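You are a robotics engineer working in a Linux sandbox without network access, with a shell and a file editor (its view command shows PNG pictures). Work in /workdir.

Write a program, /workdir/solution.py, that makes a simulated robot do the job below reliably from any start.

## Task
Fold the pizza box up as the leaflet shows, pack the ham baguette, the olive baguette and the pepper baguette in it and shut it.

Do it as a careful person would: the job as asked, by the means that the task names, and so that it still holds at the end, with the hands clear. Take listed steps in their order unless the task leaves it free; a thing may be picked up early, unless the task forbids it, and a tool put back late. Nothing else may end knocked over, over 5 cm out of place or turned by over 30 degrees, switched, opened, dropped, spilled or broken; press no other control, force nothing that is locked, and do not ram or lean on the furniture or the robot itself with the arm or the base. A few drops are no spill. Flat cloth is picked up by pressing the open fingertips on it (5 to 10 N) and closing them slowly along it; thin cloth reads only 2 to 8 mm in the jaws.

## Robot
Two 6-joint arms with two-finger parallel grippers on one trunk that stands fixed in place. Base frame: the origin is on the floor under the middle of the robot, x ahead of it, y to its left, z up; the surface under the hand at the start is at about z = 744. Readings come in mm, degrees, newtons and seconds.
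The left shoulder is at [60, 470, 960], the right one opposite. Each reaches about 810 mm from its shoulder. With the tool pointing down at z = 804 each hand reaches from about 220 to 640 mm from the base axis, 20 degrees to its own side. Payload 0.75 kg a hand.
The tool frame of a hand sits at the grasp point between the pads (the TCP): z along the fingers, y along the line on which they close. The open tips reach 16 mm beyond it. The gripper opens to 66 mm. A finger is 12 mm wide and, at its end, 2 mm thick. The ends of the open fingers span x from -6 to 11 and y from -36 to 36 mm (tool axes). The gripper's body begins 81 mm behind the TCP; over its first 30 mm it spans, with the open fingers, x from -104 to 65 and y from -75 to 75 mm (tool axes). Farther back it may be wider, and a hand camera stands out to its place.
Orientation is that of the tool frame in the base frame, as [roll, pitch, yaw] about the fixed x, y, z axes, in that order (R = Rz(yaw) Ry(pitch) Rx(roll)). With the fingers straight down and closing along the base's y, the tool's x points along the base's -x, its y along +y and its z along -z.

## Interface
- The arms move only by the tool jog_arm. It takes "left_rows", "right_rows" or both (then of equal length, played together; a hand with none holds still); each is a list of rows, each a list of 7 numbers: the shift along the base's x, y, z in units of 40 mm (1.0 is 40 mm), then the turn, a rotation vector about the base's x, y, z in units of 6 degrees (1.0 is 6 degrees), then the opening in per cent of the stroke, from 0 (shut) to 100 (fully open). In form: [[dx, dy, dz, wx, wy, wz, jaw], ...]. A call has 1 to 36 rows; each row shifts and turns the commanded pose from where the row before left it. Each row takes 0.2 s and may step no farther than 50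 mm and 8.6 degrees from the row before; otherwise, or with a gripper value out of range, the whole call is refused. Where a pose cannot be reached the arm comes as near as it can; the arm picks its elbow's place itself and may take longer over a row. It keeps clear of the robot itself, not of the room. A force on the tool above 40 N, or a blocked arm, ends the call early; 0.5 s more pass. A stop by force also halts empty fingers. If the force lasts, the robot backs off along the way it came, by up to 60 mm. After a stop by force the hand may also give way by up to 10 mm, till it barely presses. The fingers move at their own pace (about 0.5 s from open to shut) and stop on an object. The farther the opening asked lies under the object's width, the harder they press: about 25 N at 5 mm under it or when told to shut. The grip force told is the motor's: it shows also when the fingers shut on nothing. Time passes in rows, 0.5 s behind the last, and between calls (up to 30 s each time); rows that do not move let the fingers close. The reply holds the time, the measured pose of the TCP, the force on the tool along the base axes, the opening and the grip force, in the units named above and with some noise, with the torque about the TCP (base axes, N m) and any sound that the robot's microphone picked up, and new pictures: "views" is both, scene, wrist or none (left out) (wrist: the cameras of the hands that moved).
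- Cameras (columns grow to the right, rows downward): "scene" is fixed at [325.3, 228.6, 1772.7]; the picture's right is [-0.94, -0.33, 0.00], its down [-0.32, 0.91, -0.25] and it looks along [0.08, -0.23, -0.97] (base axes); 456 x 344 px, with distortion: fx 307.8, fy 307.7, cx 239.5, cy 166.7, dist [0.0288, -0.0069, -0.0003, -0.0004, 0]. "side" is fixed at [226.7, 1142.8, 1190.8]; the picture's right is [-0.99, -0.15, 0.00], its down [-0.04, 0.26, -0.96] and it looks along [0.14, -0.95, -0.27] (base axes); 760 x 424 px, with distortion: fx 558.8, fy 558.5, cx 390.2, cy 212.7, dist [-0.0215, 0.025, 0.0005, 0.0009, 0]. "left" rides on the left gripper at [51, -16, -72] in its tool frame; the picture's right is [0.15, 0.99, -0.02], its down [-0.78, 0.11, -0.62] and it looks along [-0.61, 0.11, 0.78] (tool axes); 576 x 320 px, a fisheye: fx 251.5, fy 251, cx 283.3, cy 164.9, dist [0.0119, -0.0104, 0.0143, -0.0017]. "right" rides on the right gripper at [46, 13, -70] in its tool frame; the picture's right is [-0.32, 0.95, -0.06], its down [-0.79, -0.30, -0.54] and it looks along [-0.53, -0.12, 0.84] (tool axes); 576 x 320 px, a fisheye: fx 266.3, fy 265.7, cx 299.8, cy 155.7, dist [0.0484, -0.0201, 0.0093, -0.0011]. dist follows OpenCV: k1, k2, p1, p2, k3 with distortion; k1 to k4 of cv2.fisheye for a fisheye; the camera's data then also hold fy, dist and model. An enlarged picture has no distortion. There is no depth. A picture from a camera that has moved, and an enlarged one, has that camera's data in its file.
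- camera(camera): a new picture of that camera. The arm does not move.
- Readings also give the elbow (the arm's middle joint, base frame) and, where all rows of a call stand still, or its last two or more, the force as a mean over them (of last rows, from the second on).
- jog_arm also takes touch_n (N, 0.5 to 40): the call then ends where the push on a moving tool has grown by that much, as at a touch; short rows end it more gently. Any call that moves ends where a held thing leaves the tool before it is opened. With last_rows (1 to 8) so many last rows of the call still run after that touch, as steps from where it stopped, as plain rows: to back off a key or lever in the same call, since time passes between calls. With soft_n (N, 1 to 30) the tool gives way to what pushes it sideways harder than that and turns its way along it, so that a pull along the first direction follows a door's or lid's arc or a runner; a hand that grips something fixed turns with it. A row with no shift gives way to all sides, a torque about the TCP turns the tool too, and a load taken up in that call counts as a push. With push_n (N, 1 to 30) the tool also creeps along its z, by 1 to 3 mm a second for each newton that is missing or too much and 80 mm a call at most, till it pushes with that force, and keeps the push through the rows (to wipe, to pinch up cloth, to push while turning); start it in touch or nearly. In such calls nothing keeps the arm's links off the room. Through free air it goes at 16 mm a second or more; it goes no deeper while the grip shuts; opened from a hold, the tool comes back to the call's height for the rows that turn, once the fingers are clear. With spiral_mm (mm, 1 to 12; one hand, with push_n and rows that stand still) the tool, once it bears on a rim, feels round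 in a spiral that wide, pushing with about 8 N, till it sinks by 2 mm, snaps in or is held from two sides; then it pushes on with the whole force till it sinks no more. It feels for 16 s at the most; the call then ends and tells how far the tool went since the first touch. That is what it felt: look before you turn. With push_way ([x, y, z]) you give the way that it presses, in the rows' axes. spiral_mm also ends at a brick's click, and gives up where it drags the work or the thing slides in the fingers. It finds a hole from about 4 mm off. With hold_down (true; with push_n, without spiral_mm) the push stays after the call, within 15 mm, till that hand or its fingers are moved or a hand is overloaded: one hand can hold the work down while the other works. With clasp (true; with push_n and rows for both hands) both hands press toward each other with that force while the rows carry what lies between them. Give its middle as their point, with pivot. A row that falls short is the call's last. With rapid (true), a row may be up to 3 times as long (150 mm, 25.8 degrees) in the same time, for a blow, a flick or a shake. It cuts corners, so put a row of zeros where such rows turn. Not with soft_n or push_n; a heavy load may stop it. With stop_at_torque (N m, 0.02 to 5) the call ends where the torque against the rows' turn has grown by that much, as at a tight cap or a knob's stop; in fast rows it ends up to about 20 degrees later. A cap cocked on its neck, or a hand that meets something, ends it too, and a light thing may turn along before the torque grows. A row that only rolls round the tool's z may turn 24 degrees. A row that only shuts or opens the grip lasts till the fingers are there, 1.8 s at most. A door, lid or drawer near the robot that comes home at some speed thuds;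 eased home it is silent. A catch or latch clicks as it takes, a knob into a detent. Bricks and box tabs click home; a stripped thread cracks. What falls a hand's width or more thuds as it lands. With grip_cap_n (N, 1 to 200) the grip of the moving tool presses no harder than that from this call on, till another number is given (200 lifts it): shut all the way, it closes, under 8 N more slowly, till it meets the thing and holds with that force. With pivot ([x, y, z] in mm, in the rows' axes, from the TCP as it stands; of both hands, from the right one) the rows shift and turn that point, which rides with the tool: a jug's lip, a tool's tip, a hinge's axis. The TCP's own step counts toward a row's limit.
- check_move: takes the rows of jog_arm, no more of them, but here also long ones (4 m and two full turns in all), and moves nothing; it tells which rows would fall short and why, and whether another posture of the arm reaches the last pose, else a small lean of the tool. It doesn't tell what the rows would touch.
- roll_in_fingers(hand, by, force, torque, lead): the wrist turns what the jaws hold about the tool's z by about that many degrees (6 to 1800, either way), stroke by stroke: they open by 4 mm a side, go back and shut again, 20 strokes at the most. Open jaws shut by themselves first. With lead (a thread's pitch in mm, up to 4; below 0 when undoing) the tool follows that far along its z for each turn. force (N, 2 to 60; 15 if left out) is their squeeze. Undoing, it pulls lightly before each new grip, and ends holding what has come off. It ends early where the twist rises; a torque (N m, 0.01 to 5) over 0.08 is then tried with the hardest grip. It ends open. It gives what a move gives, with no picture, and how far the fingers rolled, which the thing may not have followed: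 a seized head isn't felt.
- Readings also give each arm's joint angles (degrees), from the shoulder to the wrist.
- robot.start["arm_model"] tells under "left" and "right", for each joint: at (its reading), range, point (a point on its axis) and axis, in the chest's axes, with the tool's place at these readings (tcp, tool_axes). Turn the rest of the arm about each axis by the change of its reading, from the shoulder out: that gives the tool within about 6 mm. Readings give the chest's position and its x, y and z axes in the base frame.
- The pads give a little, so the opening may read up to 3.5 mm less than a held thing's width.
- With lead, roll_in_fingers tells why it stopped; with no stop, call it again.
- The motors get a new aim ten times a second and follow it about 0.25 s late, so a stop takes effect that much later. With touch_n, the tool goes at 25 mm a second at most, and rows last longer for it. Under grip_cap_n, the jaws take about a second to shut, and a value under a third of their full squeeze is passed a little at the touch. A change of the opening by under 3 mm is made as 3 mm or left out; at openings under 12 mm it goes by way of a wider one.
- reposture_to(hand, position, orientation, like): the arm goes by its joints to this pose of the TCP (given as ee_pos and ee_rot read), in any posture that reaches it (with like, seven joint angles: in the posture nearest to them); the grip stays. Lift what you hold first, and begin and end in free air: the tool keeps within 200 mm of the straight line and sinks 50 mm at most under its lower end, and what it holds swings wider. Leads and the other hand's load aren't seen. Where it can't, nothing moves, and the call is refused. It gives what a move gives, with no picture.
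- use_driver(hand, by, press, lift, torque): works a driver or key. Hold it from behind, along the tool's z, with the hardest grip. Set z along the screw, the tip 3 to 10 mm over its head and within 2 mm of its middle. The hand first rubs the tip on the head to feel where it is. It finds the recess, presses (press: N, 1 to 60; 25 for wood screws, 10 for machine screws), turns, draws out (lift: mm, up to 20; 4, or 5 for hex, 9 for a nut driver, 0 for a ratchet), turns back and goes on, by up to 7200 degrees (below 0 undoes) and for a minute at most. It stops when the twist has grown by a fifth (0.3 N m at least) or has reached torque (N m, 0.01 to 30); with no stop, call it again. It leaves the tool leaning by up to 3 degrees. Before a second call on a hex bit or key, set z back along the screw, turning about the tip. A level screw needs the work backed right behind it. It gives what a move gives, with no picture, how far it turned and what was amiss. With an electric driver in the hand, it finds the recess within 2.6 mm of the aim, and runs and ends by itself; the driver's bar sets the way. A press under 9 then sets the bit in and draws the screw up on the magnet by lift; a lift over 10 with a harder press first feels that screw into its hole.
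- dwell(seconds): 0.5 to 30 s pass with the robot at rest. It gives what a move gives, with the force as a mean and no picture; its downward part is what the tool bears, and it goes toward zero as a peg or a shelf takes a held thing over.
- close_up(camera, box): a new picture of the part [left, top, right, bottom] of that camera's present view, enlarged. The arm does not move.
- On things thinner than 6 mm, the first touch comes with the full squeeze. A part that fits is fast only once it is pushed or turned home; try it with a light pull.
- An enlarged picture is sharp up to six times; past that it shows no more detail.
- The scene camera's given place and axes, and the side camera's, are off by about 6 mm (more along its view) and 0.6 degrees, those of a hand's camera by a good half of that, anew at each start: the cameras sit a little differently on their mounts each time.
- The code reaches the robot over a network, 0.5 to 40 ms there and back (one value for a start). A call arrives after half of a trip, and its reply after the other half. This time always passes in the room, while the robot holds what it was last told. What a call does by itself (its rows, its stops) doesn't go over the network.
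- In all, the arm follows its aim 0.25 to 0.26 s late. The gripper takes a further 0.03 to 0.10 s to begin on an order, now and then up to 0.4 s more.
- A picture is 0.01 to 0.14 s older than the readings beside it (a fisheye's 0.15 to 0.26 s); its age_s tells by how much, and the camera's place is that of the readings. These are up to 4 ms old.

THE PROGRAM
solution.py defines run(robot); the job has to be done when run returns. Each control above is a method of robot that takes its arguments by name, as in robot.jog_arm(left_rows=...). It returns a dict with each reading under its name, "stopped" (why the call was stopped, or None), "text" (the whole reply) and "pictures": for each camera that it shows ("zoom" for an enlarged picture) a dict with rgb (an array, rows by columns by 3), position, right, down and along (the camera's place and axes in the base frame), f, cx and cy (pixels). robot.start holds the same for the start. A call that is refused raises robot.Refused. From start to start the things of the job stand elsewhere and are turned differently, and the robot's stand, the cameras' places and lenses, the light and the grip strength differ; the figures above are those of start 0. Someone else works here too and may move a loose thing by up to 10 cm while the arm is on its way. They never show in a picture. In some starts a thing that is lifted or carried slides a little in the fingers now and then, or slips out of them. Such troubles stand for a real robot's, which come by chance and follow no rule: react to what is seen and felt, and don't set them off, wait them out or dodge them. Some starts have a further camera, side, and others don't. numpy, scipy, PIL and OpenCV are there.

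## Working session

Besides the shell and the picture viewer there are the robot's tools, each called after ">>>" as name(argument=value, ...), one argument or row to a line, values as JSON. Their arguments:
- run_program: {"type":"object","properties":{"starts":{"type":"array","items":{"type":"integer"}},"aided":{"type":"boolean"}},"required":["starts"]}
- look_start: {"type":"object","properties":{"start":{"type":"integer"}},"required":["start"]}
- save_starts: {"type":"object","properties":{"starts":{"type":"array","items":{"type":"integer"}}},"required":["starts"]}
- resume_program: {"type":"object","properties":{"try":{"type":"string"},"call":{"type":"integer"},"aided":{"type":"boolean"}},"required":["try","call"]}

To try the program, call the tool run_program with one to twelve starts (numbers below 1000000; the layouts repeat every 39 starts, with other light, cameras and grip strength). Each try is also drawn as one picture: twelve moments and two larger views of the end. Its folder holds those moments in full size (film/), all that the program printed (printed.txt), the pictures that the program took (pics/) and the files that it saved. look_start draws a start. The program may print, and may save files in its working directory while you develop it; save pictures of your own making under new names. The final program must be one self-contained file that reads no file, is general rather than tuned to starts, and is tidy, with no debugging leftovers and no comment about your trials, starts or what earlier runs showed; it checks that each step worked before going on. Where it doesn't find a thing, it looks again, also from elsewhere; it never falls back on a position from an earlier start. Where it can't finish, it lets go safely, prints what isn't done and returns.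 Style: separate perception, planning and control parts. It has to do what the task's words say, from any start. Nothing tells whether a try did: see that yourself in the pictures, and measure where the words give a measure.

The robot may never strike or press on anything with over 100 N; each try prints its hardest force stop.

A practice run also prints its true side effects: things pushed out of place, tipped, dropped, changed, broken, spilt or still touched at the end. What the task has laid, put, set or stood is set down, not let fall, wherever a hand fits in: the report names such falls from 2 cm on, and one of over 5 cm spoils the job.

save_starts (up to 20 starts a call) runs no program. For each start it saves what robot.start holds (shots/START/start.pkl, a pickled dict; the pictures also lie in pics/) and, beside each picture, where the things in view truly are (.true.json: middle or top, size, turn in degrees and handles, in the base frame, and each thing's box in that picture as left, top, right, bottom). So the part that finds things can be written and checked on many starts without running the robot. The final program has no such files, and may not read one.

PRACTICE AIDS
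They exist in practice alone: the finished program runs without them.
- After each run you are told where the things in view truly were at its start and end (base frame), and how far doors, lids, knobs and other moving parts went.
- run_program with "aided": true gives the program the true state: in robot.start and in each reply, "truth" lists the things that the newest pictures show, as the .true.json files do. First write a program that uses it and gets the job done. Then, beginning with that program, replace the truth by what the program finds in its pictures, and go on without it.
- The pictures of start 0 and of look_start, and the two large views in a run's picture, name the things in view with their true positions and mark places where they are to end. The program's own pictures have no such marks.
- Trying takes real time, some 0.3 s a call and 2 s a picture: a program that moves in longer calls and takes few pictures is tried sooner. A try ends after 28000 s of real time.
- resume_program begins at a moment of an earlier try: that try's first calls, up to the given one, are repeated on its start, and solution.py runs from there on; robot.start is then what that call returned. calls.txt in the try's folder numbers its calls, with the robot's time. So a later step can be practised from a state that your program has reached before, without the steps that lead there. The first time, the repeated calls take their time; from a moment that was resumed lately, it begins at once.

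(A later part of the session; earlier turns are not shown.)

```bash
cd /workdir && cat src/c_see.py
```

```text
# ======================================================================================
# Perception: pictures, and the things on the table
# ======================================================================================

TABLE_HEIGHT = 742.0
LEAFLET = vec(420, 193, 265)
TRAY = vec(161, 261, 28)
LOAF = vec(125, 44, 16)


def grid(*axes):
    return np.stack(np.meshgrid(*axes, indexing="ij"), -1).reshape(-1, len(axes)).astype(float)


def ramp(values, low, high):
    return np.clip((values - low) / (high - low), 0, 1)


def sample(image, pixels):
    return map_coordinates(image, [pixels[..., 1], pixels[..., 0]], order=1)


def paint(image, pixels, value):
    cv2.fillConvexPoly(image, cv2.convexHull(np.int32(pixels.round())), value)


class Picture:
    """A picture with its camera's pose, and maps of what its pixels show, judged against the table's colour.

    Warmth is 0 for the table, 1 for the card and more for the food; dark pixels are neither tan nor clear.
    """

    def __init__(self, data, white=None, card=0.42):
        self.position, self.axes = vec(*data["position"]), np.c_[data["right"], data["down"], data["along"]]
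        self.focal, self.centre = vec(data["f"], data.get("fy", data["f"])), vec(data["cx"], data["cy"])
        self.fisheye, self.dist = data.get("model") == "fisheye", data.get("dist", np.zeros(5))
        rgb = cv2.GaussianBlur(np.float32(data["rgb"]), (0, 0), 0.7)
        self.white, self.card = self.table_colour(rgb) if white is None else white, card
        self.red, self.green, self.blue = np.moveaxis(rgb / self.white + 0.06, -1, 0)
        self.warmth = np.log(self.red / self.blue) / card
        self.tan = ramp(self.warmth, 0.33, 0.67) * ramp(self.red, 0.26, 0.34)
        self.clear = ramp(self.warmth, 0.67, 0.33) * ramp(self.red, 0.42, 0.52)
        self.food = ramp(self.warmth, 1.15, 1.5) * self.tan

    def table_colour(self, rgb):
        pixels = self.project(grid(range(250, 700, 10), range(-450, 450, 10), [TABLE_HEIGHT]))
        colours = np.stack([sample(channel, pixels) for channel in np.moveaxis(rgb, -1, 0)], -1)
        blue = colours[:, 2]
        return np.median(colours[blue >= np.percentile(blue[blue > 0], 75)], axis=0)

    def project(self, points):
        local, k = (points - self.position) @ self.axes, self.dist
        radius = np.hypot(local[..., 0], local[..., 1]) + 1e-9
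        if self.fisheye:
            r = np.arctan2(radius, local[..., 2])
            r = r * np.polyval([*k[3::-1], 1], np.minimum(r, 1.5) ** 2)
        else:
            r = radius / np.maximum(local[..., 2], 1)
            r = r * np.polyval([k[4], k[1], k[0], 1], np.minimum(r, 1.2) ** 2)
        return self.centre + self.focal * local[..., :2] * (r / radius)[..., None]

    def scale(self, points):
        """Pixels to a millimetre."""
        return self.focal[0] / np.linalg.norm(points - self.position, axis=-1)

    @cached_property
    def grain(self):
        """Strength and doubled direction of the edges in and round the card, and where they can be told."""
        known = cv2.erode(np.minimum(self.tan + self.clear, 1), np.ones((5, 5)))
        slopes = [np.gradient(cv2.GaussianBlur(image, (0, 0), 0.8)) for image in (np.log(self.red), 0.4 * self.warmth)]
        doubled = sum((x + 1j * y) ** 2 for y, x in slopes)
        doubled *= known * cv2.dilate(self.tan, np.ones((5, 5))) / (np.abs(doubled) + 0.035 ** 2)
        return [cv2.GaussianBlur(part, (0, 0), 1.5) for part in (doubled.real, doubled.imag, known)]

    def across(self, points, tangents, outwards):
        """Where edges lie in the picture, their outward normals there, and the pixels they move a millimetre."""
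        pixels = self.project(points)
        rates = self.project(points[:, None] + 0.1 * np.eye(3)) / 0.1 - pixels[:, None] / 0.1
        normals = unit((tangents[:, None] @ rates)[:, 0, ::-1] * (1, -1))
        rates = (rates @ normals[..., None])[..., 0]
        signs = np.sign((rates * outwards).sum(1))[:, None]
        return pixels, signs * normals, signs * rates


def find_steps(image, inside, outside, pixels, normals, reach, least):
    """How far along each normal the image steps down from `inside` to `outside`; NaN where it doesn't."""
    offsets = np.arange(-np.ceil(np.max(reach)) - 3, np.ceil(np.max(reach)) + 3.1, 0.5)
    lines = pixels[:, None] + offsets[:, None] * normals[:, None]
    aside = 2 * normals[:, None, ::-1] * (1, -1)
    one, other = (values[:, 3:-9] - values[:, 9:-3] for values in sample(image, np.array([lines + aside, lines - aside])))
    drops, offsets = (one + other) / 2, offsets[6:-6]
    valid = ((sample(inside, lines[:, :-12]) > 0.5) & (sample(outside, lines[:, 12:]) > 0.5)
             & (np.minimum(one, other) > np.maximum(least, 0.6 * drops)) & (np.abs(offsets) <= np.c_[reach]))
    peaks = (valid * drops * (1 - 0.5 * np.abs(offsets) / np.c_[reach])).argmax(1)
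    weights = np.maximum(drops, 0) ** 4 * (np.abs(offsets - offsets[peaks, None]) <= 2) + 1e-12
    return np.where(valid.any(1), weights @ offsets / weights.sum(1), np.nan)


def finger_edges():
    """Points, tangents and outward normals of the open fingers' outline, as the hand's camera sees it."""
    edges = np.array([[(13.5, 45.1, -24), (8.5, 35.2, 0), (1, 0, 0)], [(8.5, 33, 0.8), (-1.7, 33, 0.8), (0, 0, 1)],
                      [(-1.7, 33, 0), (-6, 33, -24), (-1, 0, 0)]])
    return np.array([(a + t * (b - a), unit(b - a), out) for a, b, out in np.r_[edges, edges * (1, -1, 1)]
                     for t in np.linspace(0.2, 0.8, 7)]).transpose(1, 0, 2)


def camera_mount(picture, tip, rot):
    """Place and axes of a hand's camera in the tool's axes, set right by the fingertips; and whether they showed."""
    points, tangents, outwards = finger_edges() @ rot.T
    shift, dark = np.zeros(3), ramp(picture.red, 0.45, 0.35)
    for reach in (28, 20, 12, 6, 3, 3):
        pixels, normals, rates = picture.across(tip + shift + points, tangents, outwards)
        offsets = find_steps(-picture.red, dark, 1 - dark, pixels, normals, reach, 0.08)
        weights = np.nan_to_num(1 / (1 + (2 * offsets / reach) ** 2))
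        shift += np.linalg.solve(rates.T * weights @ rates + np.eye(3) / 9,
                                 rates.T @ (weights * np.nan_to_num(offsets)) - shift / 9)
    return ((picture.position - tip - shift) @ rot, rot.T @ picture.axes), weights.mean() > 0.6


def posed(points, poses):
    """Points set down at each of several poses (x, y, z, yaw)."""
    c, s = cos(poses[..., 3:]), sin(poses[..., 3:])
    x, y, z = points.T
    return poses[..., None, :3] + np.stack([c * x - s * y, s * x + c * y, z + 0 * c], -1)


class Pattern:
    """Points on a thing, and points beside it, by which it is found in a map of a picture."""

    def __init__(self, inside, outside):
        self.points = np.r_[inside, outside]
        self.weights = np.r_[np.full(len(inside), 1 / len(inside)), np.full(len(outside), -1 / len(outside))]

    def score(self, picture, image, poses):
        return np.concatenate([sample(image, picture.project(posed(self.points, part))) @ self.weights
                               for part in np.array_split(poses, len(poses) // 2000 + 1)])

    def find(self, picture, image, poses, step, swing):
        """The best pose, and its score, from first guesses that lie `step` mm and `swing` degrees apart."""
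        moves = grid(*[(-1, 0, 1)] * 2, [0], (-1, 0, 1))
        scale = picture.scale(poses[:, :3].mean(0))
        for level in range(6):
            scores = self.score(picture, cv2.GaussianBlur(image, (0, 0), scale * max(step / 2, 3)), poses)
            best = poses[np.argsort(-scores)[:24 >> level or 1]]
            step, swing = step / 2, swing / 2
            poses = (best[:, None] + moves * (step, step, 0, swing)).reshape(-1, 4)
        return best[0], scores.max()


def around(centre, reach, step, yaws):
    offsets = np.arange(-reach, reach + 1, step)
    return np.r_[centre, 0] + grid(offsets, offsets, [0], yaws)


def find_leaflet(picture, image, height):
    """The leaflet's pose, by its three rows of drawings and the paper between them."""
    def on_sheet(places):
        return np.array([(x, rise * cos(60) - LEAFLET[1] / 2, rise * sin(60)) for x, rise in places])

    drawings = [*product((-153, -50, 48, 150), (140, 225)), *product((-160, -130, -45, -5, 110, 144), (45, 62))]
    paper = [*product((-195, -101, 0, 99, 195), (100, 182, 270)), *product((-90, 50, 72, 180, 198), (25, 50, 75))]
    guesses = grid(range(460, 1000, 16), range(-640, 640, 16), [height], range(-138, -41, 8))
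    return Pattern(on_sheet(drawings), on_sheet(paper)).find(picture, image, guesses, 16, 8)


def loaf_outline(length, width):
    """Points round a baguette."""
    angles, straight = np.arange(15, 360, 30), (length - width) / 2
    ends = np.c_[np.sign(cos(angles)) * straight + width / 2 * cos(angles), width / 2 * sin(angles), 0 * angles]
    return np.r_[ends, grid(np.linspace(-0.8, 0.8, 7) * straight, (-width / 2, width / 2), [0])]


def find_loaves(picture, guesses):
    """The poses of the baguettes that lie near any of the guesses."""
    pattern, image, loaves = Pattern(loaf_outline(112, 34), loaf_outline(138, 54)), picture.food.copy(), []
    while len(loaves) < 3:
        pose, score = pattern.find(picture, image, guesses, 12, 15)
        if score < 0.3:
            break
        loaves.append(pose)
        paint(image, picture.project(posed(pattern.points, pose)), 0)
    return loaves


def name_loaves(picture, loaves):
    """Tell three baguettes apart: ham is the least yellow, and pepper greener than olive."""
    tops = picture.project(posed(grid(range(-45, 46, 2), range(-10, 11, 2), [7]), np.array(loaves)))
    red, green, blue = (sample(channel, tops) for channel in (picture.red, picture.green, picture.blue))
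    ham = np.percentile(green / blue, 25, axis=1).argmin()
    olive, pepper = sorted({0, 1, 2} - {ham}, key=lambda i: np.percentile(green[i] / red[i] * green[i], 25))
    return {"ham": loaves[ham], "olive": loaves[olive], "pepper": loaves[pepper]}


def rectangle(size, count=2):
    along = np.linspace(-0.5, 0.5, count)
    return np.r_[grid((-0.5, 0.5), along, [0]), grid(along, (-0.5, 0.5), [0])] * size


def find_tray(picture, centre, reach):
    """The tray's pose, score and size, by its dark rim."""
    image, guesses = -np.minimum(picture.red, 0.9), around(centre, reach, 8, range(-90, 90, 6))
    finds = [(*Pattern(rectangle(size - 4, 12), rectangle(size + 14, 12)).find(picture, image, guesses, 8, 6), size)
             for size in np.outer(np.linspace(0.9, 1.1, 6), TRAY)]
    return max(finds, key=lambda find: find[1])


# ======================================================================================
# Perception: the box's pose and folds, and the errors of cameras and arms
# ======================================================================================


def lineage(name):
    return [name, *lineage(PANELS[name][0])] if PANELS[name][0] else []


def slab_planes(outline):
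    normals = np.cross(unit(np.roll(outline, -1, 0) - outline), UP)
    planes = np.r_[np.c_[normals, (normals * outline).sum(1)], [(0, 0, 1, CARD / 2), (0, 0, -1, CARD / 2)]]
    return np.resize(planes, (9, 4))


PANEL_NAMES = list(PANELS)
SLABS = np.array([slab_planes(panel[3]) for panel in PANELS.values()])
MOVED_BY = np.array([[other in lineage(name) for other in PANELS] for name in PANELS])
EDGES = np.concatenate([np.insert(np.hstack(outline_points(panel[3], 7)), 6, i, axis=1)
                        for i, panel in enumerate(PANELS.values())])


class Contour:
    """Points on the edges of the box's panels that are in sight from `eye`."""

    def __init__(self, box, eye, panels=None):
        rots, shifts = (np.array(parts) for parts in zip(*map(box.frame, PANELS)))
        self.normals = SLABS[..., :3] @ rots.transpose(0, 2, 1)
        self.heights = SLABS[..., 3] + (self.normals @ (shifts - eye)[..., None])[..., 0]
        edges = EDGES if panels is None else EDGES[panels[EDGES[:, 6].astype(int)]]
        panel = edges[:, 6].astype(int)
        points, outwards = ((rots[panel] @ edges[:, i:i + 3, None])[..., 0] for i in (0, 3))
        faces, rays = rots[panel, :, 2], points + shifts[panel] - eye
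        rays += CARD / 2 * faces * np.sign((rays * faces).sum(1) * -(rays * outwards).sum(1))[:, None]
        tangents = np.cross(faces, outwards)
        aside = unit(np.cross(tangents, rays))
        aside *= np.sign((aside * outwards).sum(1))[:, None]
        lengths = np.linalg.norm(rays, axis=1)
        near, far = (self.hits(unit(rays + np.c_[room] * aside)) for room in (0.5, 1.5 + lengths / 200))
        depth = np.minimum(near, far)
        turned = np.abs((faces * rots[depth.argmin(1), :, 2]).sum(1)) < cos(25)
        seen = (near.min(1) > lengths - 3) & (turned | (depth.min(1) > lengths + 12))
        self.points, self.tangents, self.outwards = (v[seen] for v in (eye + rays, tangents, aside))
        self.panel, self.against_table = panel[seen], np.isinf(depth.min(1))[seen]

    def hits(self, rays):
        """How far each ray goes till it meets each panel."""
        slopes = (rays @ self.normals.reshape(-1, 3).T).reshape(len(rays), -1, 9) + 1e-12
        lengths = self.heights / slopes
        enter, leave = np.where(slopes < 0, lengths, 0).max(2), np.where(slopes > 0, lengths, np.inf).min(2)
        return np.where(enter < leave, enter, np.inf)


def box_pattern(box, picture):
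    contour = Contour(box, picture.position)
    return Pattern(*(box.local(contour.points + room * contour.outwards)[contour.against_table][::2] for room in (-7, 7)))


def fold_evidence(box, pictures, name):
    """How well a panel, and those that hang on it, match the edges in the pictures."""
    total = 0.0
    for picture in pictures:
        contour = Contour(box, picture.position, MOVED_BY[:, PANEL_NAMES.index(name)])
        pixels, normals, _ = picture.across(contour.points, contour.tangents, contour.outwards)
        (x, y), (straight, slanted, known) = normals.T, (sample(part, pixels) for part in picture.grain)
        inside, outside = (picture.project(contour.points + room * contour.outwards) for room in (-2.5, 4))
        wrong = sample(picture.clear, inside) + contour.against_table * sample(picture.tan, outside)
        spacing = np.linalg.norm(picture.project(contour.points + 7 * contour.tangents) - pixels, axis=1)
        total += np.minimum(spacing / 5, 1) @ (straight * (x * x - y * y) + slanted * 2 * x * y - 0.15 * known - 0.3 * wrong)
    return total


def find_fold(box, pictures, name):
    """A crease's angle, and by how much it matches better than clearly different ones."""
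    def scores(angles):
        return np.array([fold_evidence(box.folded({name: a}), pictures, name) - abs(a - box.folds[name]) / 60 for a in angles])

    angles = np.arange(-60 if "ear" in name else -12 * (len(lineage(name)) > 1), 151, 3.0)
    coarse = scores(angles)
    near = angles[coarse.argmax()] + np.arange(-2, 2.1, 1)
    fine = scores(near)
    best = near[fine.argmax()]
    return best, fine.max() - coarse[np.abs(angles - best) > 12].max()


def box_mask(box, picture):
    mask = np.zeros(picture.red.shape, np.uint8)
    for i, (name, panel) in enumerate(PANELS.items()):
        outline = np.linspace(panel[3], np.roll(panel[3], -1, 0), 8, endpoint=False, axis=1).reshape(-1, 3)
        for face in (-CARD / 2, CARD / 2):
            pixels = np.clip(picture.project(box.place(name, outline + face * UP)), -5000, 5000)
            cv2.fillPoly(mask, [np.int32(16 * pixels)], 1, shift=4)
    return mask


def twists(points, axes):
    """Velocity at the origin and rate of turn, for a degree about each axis."""
    return np.radians(np.c_[np.cross(points, axes), axes])


class Tracker:
    """A Kalman filter over the box's pose and folds, the scene camera's mount, and the arms' joint errors.

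    An arm's error has a lasting part, and a passing one that changes with its posture.
    """

    POSE, PLACE, FOLDS, SCENE = np.r_[:4], np.r_[0, 1, 3], np.r_[4:19], np.r_[19:25]
    LASTING = {"left": np.r_[25:31], "right": np.r_[31:37]}
    PASSING = {"left": np.r_[37:43], "right": np.r_[43:49]}
    PLAY = vec(0.15, 0.15, 0.2, 0.4, 0.3, 0.5)

    def __init__(self, chains, pose):
        self.chains, self.mean = chains, np.r_[pose, np.zeros(45)]
        self.cov = np.diag(np.r_[30, 30, 8, 5, [0.3] * 15, 6, 6, 10, [0.6] * 3, [1.5, 1, 1, 4, 2, 4] * 2,
                                 self.PLAY, self.PLAY] ** 2)

    @property
    def box(self):
        return Box(self.mean[:3], self.mean[3], zip(PANELS, self.mean[self.FOLDS]))

    def joint_error(self, hand):
        return self.mean[self.LASTING[hand]] + self.mean[self.PASSING[hand]]

    def assume(self, which, values, spread):
        """Forget what was known of some numbers."""
        self.mean[which], self.cov[which], self.cov[:, which] = values, 0, 0
        self.loosen(which, spread)

    def loosen(self, which, spread):
        self.cov[which, which] += np.square(spread)

    def assume_fold(self, name, angle, spread):
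        self.assume(self.FOLDS[PANEL_NAMES.index(name)], angle, spread)

    def place_camera(self, view):
        """Put a view's camera where it is now thought to be; returns how each number moves it."""
        moves = np.zeros((len(self.mean), 6))
        if view.camera in HANDS:
            points, axes, tcp, rot = self.chains[view.camera].frames(view.joints + self.joint_error(view.camera))
            view.picture.position, view.picture.axes = tcp + rot @ (view.mount[0] + TIP * UP), rot @ view.mount[1]
            moves[self.LASTING[view.camera]] = moves[self.PASSING[view.camera]] = twists(points, axes)
        else:
            shift, swing = self.mean[self.SCENE].reshape(2, 3)
            view.picture.position, view.picture.axes = view.mount[0] + shift, turn(swing) @ view.mount[1]
            moves[self.SCENE] = np.r_[np.eye(3, 6), twists(view.picture.position, np.eye(3))]
        return moves

    def measure(self, view, panels, part):
        """The outline's offsets (in units of their noise), how each number changes them, and which are not hidden."""
        moves, box, picture = -self.place_camera(view), self.box, view.picture
        moves[self.POSE] = np.r_[np.eye(3, 6), twists(box.origin, UP[None])]
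        middles, axes = zip(*map(box.crease, PANEL_NAMES[1:]))
        moves[self.FOLDS[1:]] = twists(np.array(middles), -np.array(axes)[:, :, 1])
        contour = Contour(box, picture.position, panels)
        pixels, normals, rates = picture.across(contour.points, contour.tangents, contour.outwards)
        known = picture.tan + picture.clear
        use = contour.against_table & (sample(known, pixels + 3 * normals) * sample(known, pixels - 3 * normals) > 0.6)
        slopes = np.c_[rates, np.cross(contour.points, rates)][use] @ moves.T
        slopes[:, self.FOLDS] *= MOVED_BY[contour.panel[use]]
        if not use.any():
            return np.zeros(0), slopes, np.zeros(0)
        noise = np.hypot(0.7, 0.7 * picture.scale(contour.points[use]))
        reach = 2.5 * noise + part * np.minimum(2.5 * np.sqrt((slopes @ self.cov * slopes).sum(1)), 50)
        offsets = find_steps(picture.warmth, picture.tan * (picture.warmth < 1.6), picture.clear,
                             pixels[use], normals[use], reach, 0.15)
        return offsets / noise, slopes / noise[:, None], reach / noise

    def fit(self, views, panels=None):
        """Update from the box's outline; returns the share of it that matches, and the new covariance."""
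        prior, information = self.mean.copy(), np.linalg.inv(self.cov)
        for part in (1, 1, 0.6, 0.35, 0.2, 0.1, 0, 0):
            measured = [self.measure(view, panels, part) for view in views]
            offsets, slopes, reach = (np.concatenate(parts) for parts in zip(*measured))
            weights = np.nan_to_num(0.25 / (1 + (2.5 * offsets / reach) ** 2) ** 2) / (reach / 2.5)
            total = information + slopes.T * weights @ slopes
            self.mean += np.linalg.solve(total, slopes.T @ (weights * np.nan_to_num(offsets))
                                         + information @ (prior - self.mean))
        return [np.abs(m[0]) < 1.5 for m in measured], np.linalg.inv(total)


@dataclass
class View:
    camera: str
    picture: Picture
    mount: tuple
    joints: np.ndarray = None


class Eyes:
    """Takes pictures, and keeps what has been learnt of each camera's colours and mount."""

    def __init__(self, rig):
        self.rig, self.tracker = rig, None
        self.colours, self.mounts = {}, {}
        self.overview = self.view("scene", rig.robot.start["pictures"]["scene"]).picture

    def view(self, camera, data):
        picture = Picture(data, *self.colours.get(camera, ()))
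        self.colours[camera] = picture.white, picture.card
        view = View(camera, picture, (picture.position, picture.axes))
        if camera in HANDS:
            arm = self.rig.arms[camera]
            mount, sure = self.mounts.get(camera) or camera_mount(picture, *arm.chain.tip_pose(arm.q_read))
            self.mounts[camera] = sure and (mount, sure)
            view = View(camera, picture, mount, arm.q_read)
        if self.tracker:
            self.tracker.place_camera(view)
        return view

    def take(self, camera):
        return self.view(camera, self.rig.call("camera", camera=camera)["pictures"][camera])

    def close_up(self, points):
        pixels, size = self.overview.project(points), vec(*self.overview.red.shape[::-1])
        half = size * min((np.ptp(pixels, axis=0) / 2 / size).max() + 0.05, 0.5)
        middle = np.clip((pixels.min(0) + pixels.max(0)) / 2, half, size - half)
        reply = self.rig.call("close_up", camera="scene", box=[int(v) for v in (*middle - half, *middle + half)])
        return self.view("scene", reply["pictures"]["zoom"])

    def learn_colours(self, view):
        """Take the colours of card and table from both sides of the blank's outline."""
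        picture = view.picture
        contour = Contour(self.tracker.box, picture.position)
        card, table = (sample(picture.warmth, pixels)[sample(shown, pixels) > 0.5] for pixels, shown in (
            (picture.project(contour.points - 12 * contour.outwards), picture.tan),
            (picture.project(contour.points + 12 * contour.outwards), picture.clear)))
        if min(len(card), len(table)) > 30:
            cast = np.exp(np.median(table) * picture.card * vec(0.5, 0, -0.5))
            self.colours[view.camera] = picture.white * cast, picture.card * (np.median(card) - np.median(table))

    def find_box(self, view):
        """Search the whole table for the box, in the shape that it is thought to have."""
        picture, box = view.picture, self.tracker.box if self.tracker else Box(vec(400, 0, TABLE_HEIGHT), 0)
        guesses = grid(range(180, 680, 16), range(-480, 400, 16), box.origin[2:], box.yaw + np.arange(-180, 180, 6))
        pose, score = box_pattern(box, picture).find(picture, picture.tan - picture.clear, guesses, 16, 6)
        if score > 0.6:
            self.tracker = self.tracker or Tracker(self.rig.chains, pose)
            self.tracker.assume(Tracker.PLACE, pose[Tracker.PLACE], (30, 30, 5))
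        return score > 0.6

    def update(self, views):
        """Fit the box to the views; those that it doesn't match are left out. Tells whether any matched."""
        tracker = self.tracker
        for hand in HANDS:
            tracker.assume(tracker.PASSING[hand], 0, tracker.PLAY)
        before = tracker.mean.copy()
        while views:
            matches, cov = tracker.fit(views)
            shares = [(match.sum() + 8) / (len(match) + 8) for match in matches]
            if min(shares) > 0.6:
                if sum(map(sum, matches)) < 30:
                    break
                tracker.cov = cov
                for hand, arm in self.rig.arms.items():
                    arm.zero_error = tracker.joint_error(hand)
                return True
            tracker.mean = before.copy()
            views = [view for view, share in zip(views, shares) if share > min(shares)]
        tracker.mean = before
        return False

    def find_room(self):
        """The leaflet's pose, the tray's pose and size, and the baguettes' poses by name."""
        box, picture = self.tracker.box, self.take("scene").picture
        height = box.origin[2]
        loaves = find_loaves(picture, grid(range(160, 760, 12), range(-600, 600, 12), [height + LOAF[2]], range(0, 180, 15)))
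        others = box_mask(box, picture)
        for loaf in loaves:
            paint(others, picture.project(posed(loaf_outline(150, 70), loaf)), 1)
        leaflet, score = find_leaflet(picture, (picture.tan - picture.clear) * (1 - others), height)
        if score < 0.9 or not loaves:
            return None
        guesses = around(np.mean(loaves, axis=0)[:3], 180, 12, range(0, 180, 15))
        picture = self.close_up(guesses[:, :3]).picture
        loaves = find_loaves(picture, guesses)
        if len(loaves) < 3:
            return None
        tray, _, size = find_tray(picture, np.mean(loaves, axis=0)[:3] - 5 * UP, 48)
        return leaflet, (tray, size), name_loaves(picture, loaves)
```

```bash
cd /workdir && cat src/d_stroke.py
```

```text
# ======================================================================================
# Planning: strokes, each in many variants, in the frame of the box
# ======================================================================================

ROLL = 21.0
FRONT = ("front", "rim", "inner", "far front ear", "near front ear")


@dataclass
class Key:
    """A pose of the hand, the folds expected there, the push to give, and mm a row on the way to it."""
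    tip: np.ndarray
    rot: np.ndarray
    gap: float
    folds: dict = field(default_factory=dict)
    push: np.ndarray = field(default_factory=lambda: np.zeros(3))
    step: float = 8.0
    mark: str = ""


@dataclass
class Stroke:
    """Keys to go through, the panels that the fingers may touch, and the hardest push with its place."""
    keys: list
    touches: tuple
    cost: float = 0.0
    load: tuple = (np.zeros(3), np.zeros(3))

    def poses(self):
        return tuple(np.array([getattr(key, name) for key in self.keys]) for name in ("tip", "rot", "gap"))


def both_ways_round(strokes):
    return strokes + [replace(s, keys=[replace(key, rot=key.rot @ rz(180)) for key in s.keys]) for s in strokes]


def hold_strokes(box, heading):
    """Open fingertips on the base or the flat front strip, the hand leaning back from about `heading`."""
    rots = [rz(h) @ DOWN for h in range(0, 180, 45)]
    rots += [lean(heading + h, tilt) @ rz(heading + h) @ DOWN for h in (-45, -15, 15, 45) for tilt in (15, 28, 42)]
    strip = [96, 135] if box.folds["front"] < 5 and box.standing() else []
    return both_ways_round([Stroke([Key(vec(x, y, CARD), rot, STROKE)], ("base",), max(y - 80, 0) / 40)
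                            for x, y, rot in product((-50, -25, 0, 25, 50), (-66, -33, 0, 33, 66, *strip), rots)])


def wall_grips(box, height=30):
    """Jaws astride a standing wall, ready to shut on it and hold it upright."""
    strokes = []
    for wall, along, roll in product(box.standing(), (-60, -30, 0, 30, 60), (-45, -30, -15, 0, 15, 30, 45)):
        middle, axes = box.crease(wall)
        key = Key(middle + axes @ vec(-3.5 * (wall == "front"), along, height), axes @ lean(90, roll) @ rz(-90) @ DOWN,
                  36.0, mark="grip")
        strokes.append(Stroke([key], FRONT if wall == "front" else (wall, wall + " back ear"), abs(roll) / 90))
    return both_ways_round(strokes)


def side_holds(box, _):
    """A side wall held upright: its end keeps the front wall from falling inwards."""
    return wall_grips(box.folded({"front": 0}), 16)


class Hook:
    """The inner face of the outer finger at a panel's edge; places are taken from a crease on the table."""

    def __init__(self, box, panel, along, way):
        middle, self.axes = box.crease(panel)
        self.origin, self.panel, self.way = middle + along * self.axes[:, 1], panel, way

    def key(self, out, up, slope, roll, skew=0.0, gap=STROKE, push=(0, 0), **more):
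        rot = self.axes @ rz(self.way * skew) @ lean(180, slope) @ lean(90, self.way * roll) @ rz(90) @ DOWN
        tip = self.origin + self.axes @ vec(out, 0, up) + rot @ vec(-6 * self.way, gap / 2, 0)
        return Key(tip, rot, gap, push=self.axes @ vec(-push[0], 0, push[1]), **more)

    def catch(self, length, slope, push):
        """One corner of the tip presses on the edge and lifts it as the hand rolls; the other slips under."""
        table, press = -CARD / 2, (push, -2)
        return [self.key(length + 7, 40, slope, 0, 12),
                self.key(length + 7, 7, slope, 0, 12),
                self.key(length + 7, table, slope, 0, 12, push=(0, -5), step=3, mark="touch"),
                self.key(length + 1.5, table, slope, 0, 12, push=(push, -3), step=2, mark="touch"),
                self.key(length + 1.0, table, slope, ROLL / 2, 12, push=press, step=2),
                self.key(length + 0.3, table, slope, ROLL, 12, push=press, step=2, mark="rolled"),
                self.key(length - 1.8, table, slope, ROLL, 0, push=press, step=2, mark="caught")]

    def under_edge(self, length, angle, depth, slope, roll, **more):
        """The edge, `length` from the crease and raised by `angle`, lies `depth` up the finger."""
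        face = min(slope + 5, 90 - angle)
        out = length * cos(angle) + CARD / 2 * sin(angle) - depth * sin(face)
        up = length * sin(angle) - CARD / 2 * cos(angle) - depth * cos(face)
        return self.key(out, up, slope, roll, folds={self.panel: angle}, **more)

    def load(self, length, newtons):
        return self.origin + length * self.axes[:, 0], -newtons * self.axes[:, 0]


def lifted(key, height, shift=0.0, **more):
    return replace(key, tip=key.tip + height * UP + shift, **{"push": np.zeros(3), "step": 12.0, "mark": "", **more})


def side_strokes(box, side):
    """Catch a side wall and bend it well past upright, so that it springs back to standing."""
    strokes = []
    for along, way, slope in product((-75, -38, 0, 38, 75), (1, -1), (16, 12, 8)):
        hook = Hook(box, side, along, way)
        keys = hook.catch(48, slope, 18)
        for angle, depth, gap, push in ((12, 4, 66, (17, 4.5)), (22, 4, 66, (17, 4.5)), (36, 5, 66, (16, 1)),
                                        (52, 8, 66, (9, 0)), (75, 14, 50, (5, 0)), (100, 14, 26, (4, 0)),
                                        (120, 14, 26, (4, -2)), (137, 13, 26, (4, -5)), (150, 12, 26, (2, -14))):
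            keys.append(hook.under_edge(48, angle, depth, slope, ROLL, gap=gap, push=push, step=2 + angle / 35))
        keys[-1].mark = "crease"
        keys += [hook.under_edge(48, angle, 12, slope, ROLL, gap=26) for angle in (120, 88)]
        keys.append(lifted(keys[-1], 40, 8 * hook.axes[:, 0]))
        strokes.append(Stroke(keys, (side,), (16 - slope) / 16, hook.load(48, 18)))
    return both_ways_round(strokes)


def astride(normal, way, roll=0.0):
    """Tool axes for jaws that close along a panel's `normal` and point in its plane, `roll` off `way`."""
    return np.c_[np.cross(normal, way), normal, way] @ ry(roll)


def poke(spot, normal, rot, gap, depth, **more):
    """The outer finger, over its last `depth`, lies against a panel's outer face; its tip is beside `spot`."""
    corners = np.minimum(finger_points(0, (0, depth)), vec(99, 0, 99)) @ rot.T
    return Key(spot + gap / 2 * rot[:, 1] - (CARD / 2 + (corners @ normal).max()) * normal, rot, gap, **more)


def ear_strokes(box, ear):
    """Turn an ear in with the jaws, so that its side stays upright, then sweep it well past square."""
    side, crease, way, _ = PANELS[ear]
    box = box.folded({side: min(box.folds[side], 85)})
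    down = -np.sign(crease[0]) * box.frame(side)[0][:, 0]
    strokes = []
    for roll, last in product((-30, -15, 0, 15, 30), (60, 80, 100)):
        def face(angle):
            state = box.folded({ear: angle})
            return state.place(ear, crease + 32 * way), state.frame(ear)[0][:, 2]

        keys = [Key(face(angle)[0], astride(face(angle)[1], down, roll), 0.0, {ear: angle})
                for angle in np.linspace(box.folds[ear], last, 6)]
        rot, first = keys[-1].rot, replace(keys[0], gap=40.0)
        keys += [poke(*face(angle), rot, 10 + 32 * sin(angle - last), 22, folds={ear: angle}, step=5)
                 for angle in np.linspace(last, 135 if "front" in ear else 152, 5)]
        keys[-1].mark = "crease"
        keys += [replace(keys[-3], gap=40.0), Key(face(85)[0], rot, 40.0, {ear: 85})]
        keys = [lifted(first, 45), first, *keys, lifted(keys[-1], 45)]
        strokes.append(Stroke(keys, (ear,), (roll / 45) ** 2, (face(90)[0], 2.5 * face(90)[1])))
    return both_ways_round(strokes)


def front_strokes(box, _):
    """Catch the far edge of the front wall's strip and raise it."""
    strokes = []
    for along, way, slope in product((-15, 15), (1, -1), (20, 14, 8)):
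        hook = Hook(box, "front", along, way)
        keys = hook.catch(100, slope, 13)
        for length, angle, depth, push in ((99.5, 10, 4, (10, 1.5)), (98, 25, 6, (8, 2)), (98, 45, 13, (4, 2)),
                                           (99, 68, 17, (2, 0)), (100, 92, 17, (2, 0)), (100, 72, 14, (0, 0)),
                                           (101, 50, 10, (0, 0)), (108, 45, 0, (0, 0))):
            keys.append(hook.under_edge(length, angle, depth, slope, ROLL, push=push, step=3 + angle / 15))
        keys.append(lifted(keys[-1], 30))
        strokes.append(Stroke(keys, FRONT, (20 - slope) / 20, hook.load(100, 13)))
    return both_ways_round(strokes)


def roll_strokes(box, _):
    """Roll rim and inner wall over the ears with one finger, the other behind the wall; squeeze the tabs home."""
    rest = vec(*(box.folds[name] for name in FRONT[:3]))
    upright = vec(90, max(rest[1], 20), rest[2])
    strokes = []
    for along, slope, roll in product((-15, 15), (36, 28, 20), (-24, -12, 0, 12, 24)):
        def on_inner(angles, lever, room, force, tilt=slope, **more):
            folds = dict(zip(FRONT, angles))
            state = box.folded(folds)
            spot, normal = state.place("inner", PANELS["inner"][1] + vec(along, lever, 0)), state.frame("inner")[0][:, 2]
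            rot = astride(vec(0, -cos(tilt), sin(tilt)), vec(0, -sin(tilt), -cos(tilt)), roll)
            corners = np.maximum(finger_points(0, (0, 18)), vec(-99, 0, -99)) @ rot.T
            tip = spot - (CARD / 2 + (corners @ normal).max()) * normal
            gap = min((PANELS["front"][1][1] + CARD / 2 + room - tip[1]) / cos(tilt), STROKE)
            return Key(tip - gap / 2 * rot[:, 1], rot, gap, folds, force * normal, 5, **more)

        first = on_inner(rest, 28, 200, 0)
        keys = [lifted(first, 45, vec(0, 12, 0)), lifted(first, 0, vec(0, 12, 0)), first,
                on_inner((rest + upright) / 2, 26, 200, 2), on_inner(upright, 20, 200, 4, mark="up"),
                on_inner((90, 52, 10), 14, 14, 8, mark="rim"), on_inner((87, 72, 10), 11, 4, 12, mark="rim"),
                on_inner((85, 88, 6), 11, 3.5, 16, mark="crease")]
        for front, inner, lever, part, force in ((87, 8, 27, 0.8, 7), (88, 30, 27, 0.6, 8), (89, 50, 27, 0.35, 5),
                                                 (90, 66, 28, 0, 3), (90, 66, 43, 0, 0)):
            keys.append(on_inner((front, 90, inner), lever, (90 - front) / 2, force, part * slope, mark="inner"))
        keys.append(replace(on_inner((90, 90, 90), 39, 0, 0, 0), gap=0.0, mark="tabs"))
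        keys.append(replace(keys[-1], gap=30.0, mark=""))
        keys.append(lifted(keys[-1], 70))
        strokes.append(Stroke(keys, FRONT, (roll / 36) ** 2 + (slope < 25) / 2, (vec(along, 96, 0), vec(0, -8, 0))))
    return both_ways_round(strokes)


def on_panel(box, panel, spot, way, folds, roll=0.0, gap=0.0, **more):
    """Jaws astride a panel with their tips at `spot`, pointing in `way` (both in the flat cut's axes)."""
    rot, shift = box.folded(folds).frame(panel)
    return Key(rot @ spot + shift, astride(rot[:, 2], rot @ way, roll), gap, folds, **more)


def on_flap(box, along, back, lid, flap, pull=0.0, roll=0.0, **more):
    key = on_panel(box, "flap", PANELS["flap"][1] + vec(along, -12, 0), vec(0, 1, 0),
                   {"back": back, "lid": lid, "flap": flap}, roll, **more)
    return replace(key, push=-pull * key.rot[:, 2])


def back_strokes(box, _):
    """Catch the lid's flap, grip it, and pull back wall and lid upright."""
    strokes = []
    for along, way, slope in product((-35, 0, 35), (1, -1), (20, 12)):
        hook = Hook(box, "back", along, way)
        keys = hook.catch(269, slope, 11)
        for length, angle, depth, tilt, roll, push in ((269, 3, 4, 34, ROLL, 6), (268, 10, 12, 50, 12, 2),
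                                                       (267, 22, 27, 60, 0, 0)):
            keys.append(hook.under_edge(length, angle, depth, tilt, roll, push=(push, 0), step=3 + angle / 3, mark="up"))
        keys.append(on_flap(box, along, 14, 12, 3, step=5, mark="grip"))
        keys += [on_flap(box, along, back, lid, 0, pull, step=20, mark="pull")
                 for back, lid, pull in ((36, 6, 6), (54, 3, 7), (72, 2, 8), (91, 6, 8))]
        keys[-1].mark = "set"
        keys += [on_flap(box, along, back, lid, 0, step=24) for back, lid in ((72, 5), (53, 1))]
        keys.append(replace(keys[-1], gap=STROKE, step=8))
        keys.append(lifted(keys[-1], 0, -50 * keys[-1].rot[:, 2]))
        strokes.append(Stroke(keys, ("lid", "flap"), (20 - slope) / 20, hook.load(269, 11)))
    return both_ways_round(strokes)


def wing_strokes(box, wing):
    """Grip a wing from the flap's end and turn it in."""
    _, crease, way, _ = PANELS[wing]
    strokes = []
    for start, most in product((0, 15), (134, 124)):
        keys = [on_panel(box, wing, crease + 27 * way + vec(0, -48, 0), vec(0, 1, 0), {wing: angle},
                         way[0] * np.interp(angle, (20, 110), (start, 26)))
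                for angle in (*np.linspace(box.folds[wing], most, 7), 100, 0.58 * most)]
        keys[-3].mark = "set"
        first, last = replace(keys[0], gap=50.0), replace(keys[-1], gap=30.0)
        keys = [lifted(first, 0, -65 * first.rot[:, 2]), first, *keys, last, lifted(last, 0, -65 * last.rot[:, 2])]
        strokes.append(Stroke(keys, (wing, "lid", "flap"), (134 - most) / 10 + (15 - start) / 30))
    return both_ways_round(strokes)


def pinch_strokes(box, wing):
    """One finger pushes a wing over while the other bears behind the lid; they pinch it nearly flat."""
    middle, axes = box.crease(wing)
    out, inside, crease = axes[:, 0], axes[:, 2], box.frame("lid")[0][:, 1]
    strokes = []
    for roll, part in product((-5, 10, 25, 40), (1, 0.7, 0.4)):
        lead = max(finger_size(depth)[0] * cos(roll) - depth * sin(roll) for depth in (0, 18))

        def pinch(reach, height, room, skew, push=0.0, **more):
            normal = cos(part * skew) * inside + sin(part * skew) * out
            across = cos(part * skew) * out - sin(part * skew) * inside
            gap = min((height + CARD / 2 + room) / cos(part * skew), STROKE)
            tip = middle - 54 * crease + reach * out + height * inside + lead * across - gap / 2 * normal
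            folds = {wing: max(atan2(height, reach), box.folds[wing])}
            return Key(tip, astride(normal, cos(roll) * crease - sin(roll) * across), gap, folds, -push * out, 4, **more)

        first = pinch(26, 28, 16, 45)
        keys = [first, pinch(6, 25, 8, 45), pinch(-8, 25, 3, 30, 3), pinch(-24, 24, 0, 4, 5, mark="p"),
                pinch(-27, 9, 0, 0, 2, mark="set"), pinch(-20, 26, 3, 8), pinch(0, 26, 8, 35), first]
        away = lifted(first, 0, -90 * first.rot[:, 2])
        strokes.append(Stroke([away, *keys, away], (wing, "lid", "flap"), 1 - part + (roll < 0),
                              (middle - 54 * crease, -4 * out)))
    return both_ways_round(strokes)


def flap_strokes(box, _):
    """Grip the flap and turn it in, but no farther than square: its spring is what holds the lid shut."""
    back, lid, flap = (box.folds[name] for name in ("back", "lid", "flap"))
    strokes = []
    for along, roll in product((-30, 0, 30), (-20, 0, 20)):
        keys = [on_flap(box, along, back, lid, angle, roll=roll, step=12) for angle in (*np.linspace(flap, 92, 7), 70, 50)]
        keys[-3].mark = "set"
        first, last = replace(keys[0], gap=50.0), replace(keys[-1], gap=40.0)
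        keys = [lifted(first, 0, -55 * first.rot[:, 2]), first, *keys, last, lifted(last, 0, -55 * last.rot[:, 2])]
        strokes.append(Stroke(keys, ("lid", "flap"), abs(roll) / 40))
    return both_ways_round(strokes)


def swing_strokes(box):
    """Swing the lid over with two fingertips till the wings are inside; later, back the box from behind."""
    back, lid = box.folds["back"], box.folds["lid"]
    strokes = []
    for along, first, last in product((-20, 0, 20), (14, 24), (40, 46, 52)):
        def on_lid(back, lid, lever, part, room=0.0, **more):
            folds, slope = {"back": back, "lid": lid}, first + part * (last - first)
            rot, shift = box.folded(folds).frame("lid")
            tip = shift + rot @ (PANELS["lid"][1] + vec(along, -lever, -CARD / 2 - room - 6 * abs(cos(back + lid - slope))))
            return Key(tip, lean(90, 90 - slope) @ rz(90) @ DOWN, STROKE, folds, step=10, **more)

        under = on_lid(back, lid, 158, 0, 20)
        stop = Key(vec(along, -98.1 - 6 * sin(last), 36), on_lid(90, 70, 90, 1).rot, STROKE, {"back": 90, "lid": 72})
        keys = [lifted(under, 0, -50 * under.rot[:, 2]), under, on_lid(62, lid + 6, 152, 0.3, mark="p"),
                on_lid(88, 14 + lid / 2, 142, 0.7, mark="p"), on_lid(90, 32, 130, 1, mark="p"), on_lid(90, 42, 100, 1, mark="p"),
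                on_lid(90, 53, 82, 1, mark="p"), on_lid(90, 64, 74, 1, push=-2 * UP, mark="over"),
                on_lid(90, 68, 62, 1, 20), lifted(stop, 45, vec(0, -12, 0)), lifted(stop, 0, vec(0, -12, 0)),
                replace(stop, step=3, mark="over"), lifted(stop, 0, vec(0, -12, 0)), lifted(stop, 60, vec(0, -40, 0))]
        strokes.append(Stroke(keys, ("lid", "flap", "back"), abs(along) / 40 + (first > 20) / 2))
    forks = Stroke([key for s in tuck_strokes(box) for key in s.keys[:2]], ()).poses()
    return [replace(s, cost=s.cost + penalty(hands_apart(Stroke(s.keys[7:], ()).poses(), forks).min() - 8, 20))
            for s in both_ways_round(strokes)]


def stop_strokes():
    """Fingertips before the front wall, so that the box cannot slide away; the hand leans clear of the flap."""
    strokes = []
    for along, (tilt, twist, gap) in product((-20, 0, 20), ((32, 90, STROKE), (45, 90, STROKE), (45, 0, 0), (55, 0, 0))):
        stop = Key(vec(along, 101 + 3 * sin(twist), 33), lean(-90, tilt) @ rz(twist) @ DOWN, gap, step=3, mark="over")
        aside = lifted(stop, 55, vec(0, 35, 0))
        strokes.append(Stroke([aside, lifted(stop, 2, vec(0, 10, 0)), stop, lifted(stop, 20, vec(0, 25, 0)), aside],
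                              FRONT, abs(along) / 40 + cos(twist)))
    return both_ways_round(strokes)


def tuck_strokes(box):
    """Fork the lid's front corner, tuck the flap in and press the lid home."""
    rest = box.folds["flap"]
    strokes = []
    for along, roll, back in product((-25, 0, 25), (-20, 0, 20), (37, 28)):
        def fork(lid, flap, lever, push=(0, 0), **more):
            folds = {"back": 90, "lid": lid, "flap": flap}
            top, front = (box.folded(folds).place(panel, PANELS["flap"][1] + vec(along, y, -CARD / 2))
                          for panel, y in (("lid", back), ("flap", -lever)))
            across = unit(front - top)
            way = rx(-90) @ across
            return Key((top + front) / 2 - 6 * abs(sin(roll)) * way, astride(across, way, roll),
                       np.linalg.norm(front - top), folds, -vec(0, *push), 3, **more)

        held, home = fork(68, rest, 28, mark="over"), fork(90, 8, 26, (0, 6), mark="set")
        keys = [lifted(held, 40), held, fork(69, (rest + 95) / 2, 28, (3, 0), mark="p"), fork(71, 90, 27, (5, 0), mark="p"),
                fork(75, 97, 25, (6, 0), mark="p"), fork(81, 98, 20, (6, 2), mark="p"), fork(82, 70, 23, mark="p"), fork(83, 12, 26), home,
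                lifted(home, 8, step=2, mark="p"), lifted(home, 60)]
        strokes.append(Stroke(keys, ("lid", "flap", *FRONT), abs(along) / 40 + abs(roll) / 20))
    return both_ways_round(strokes)
```

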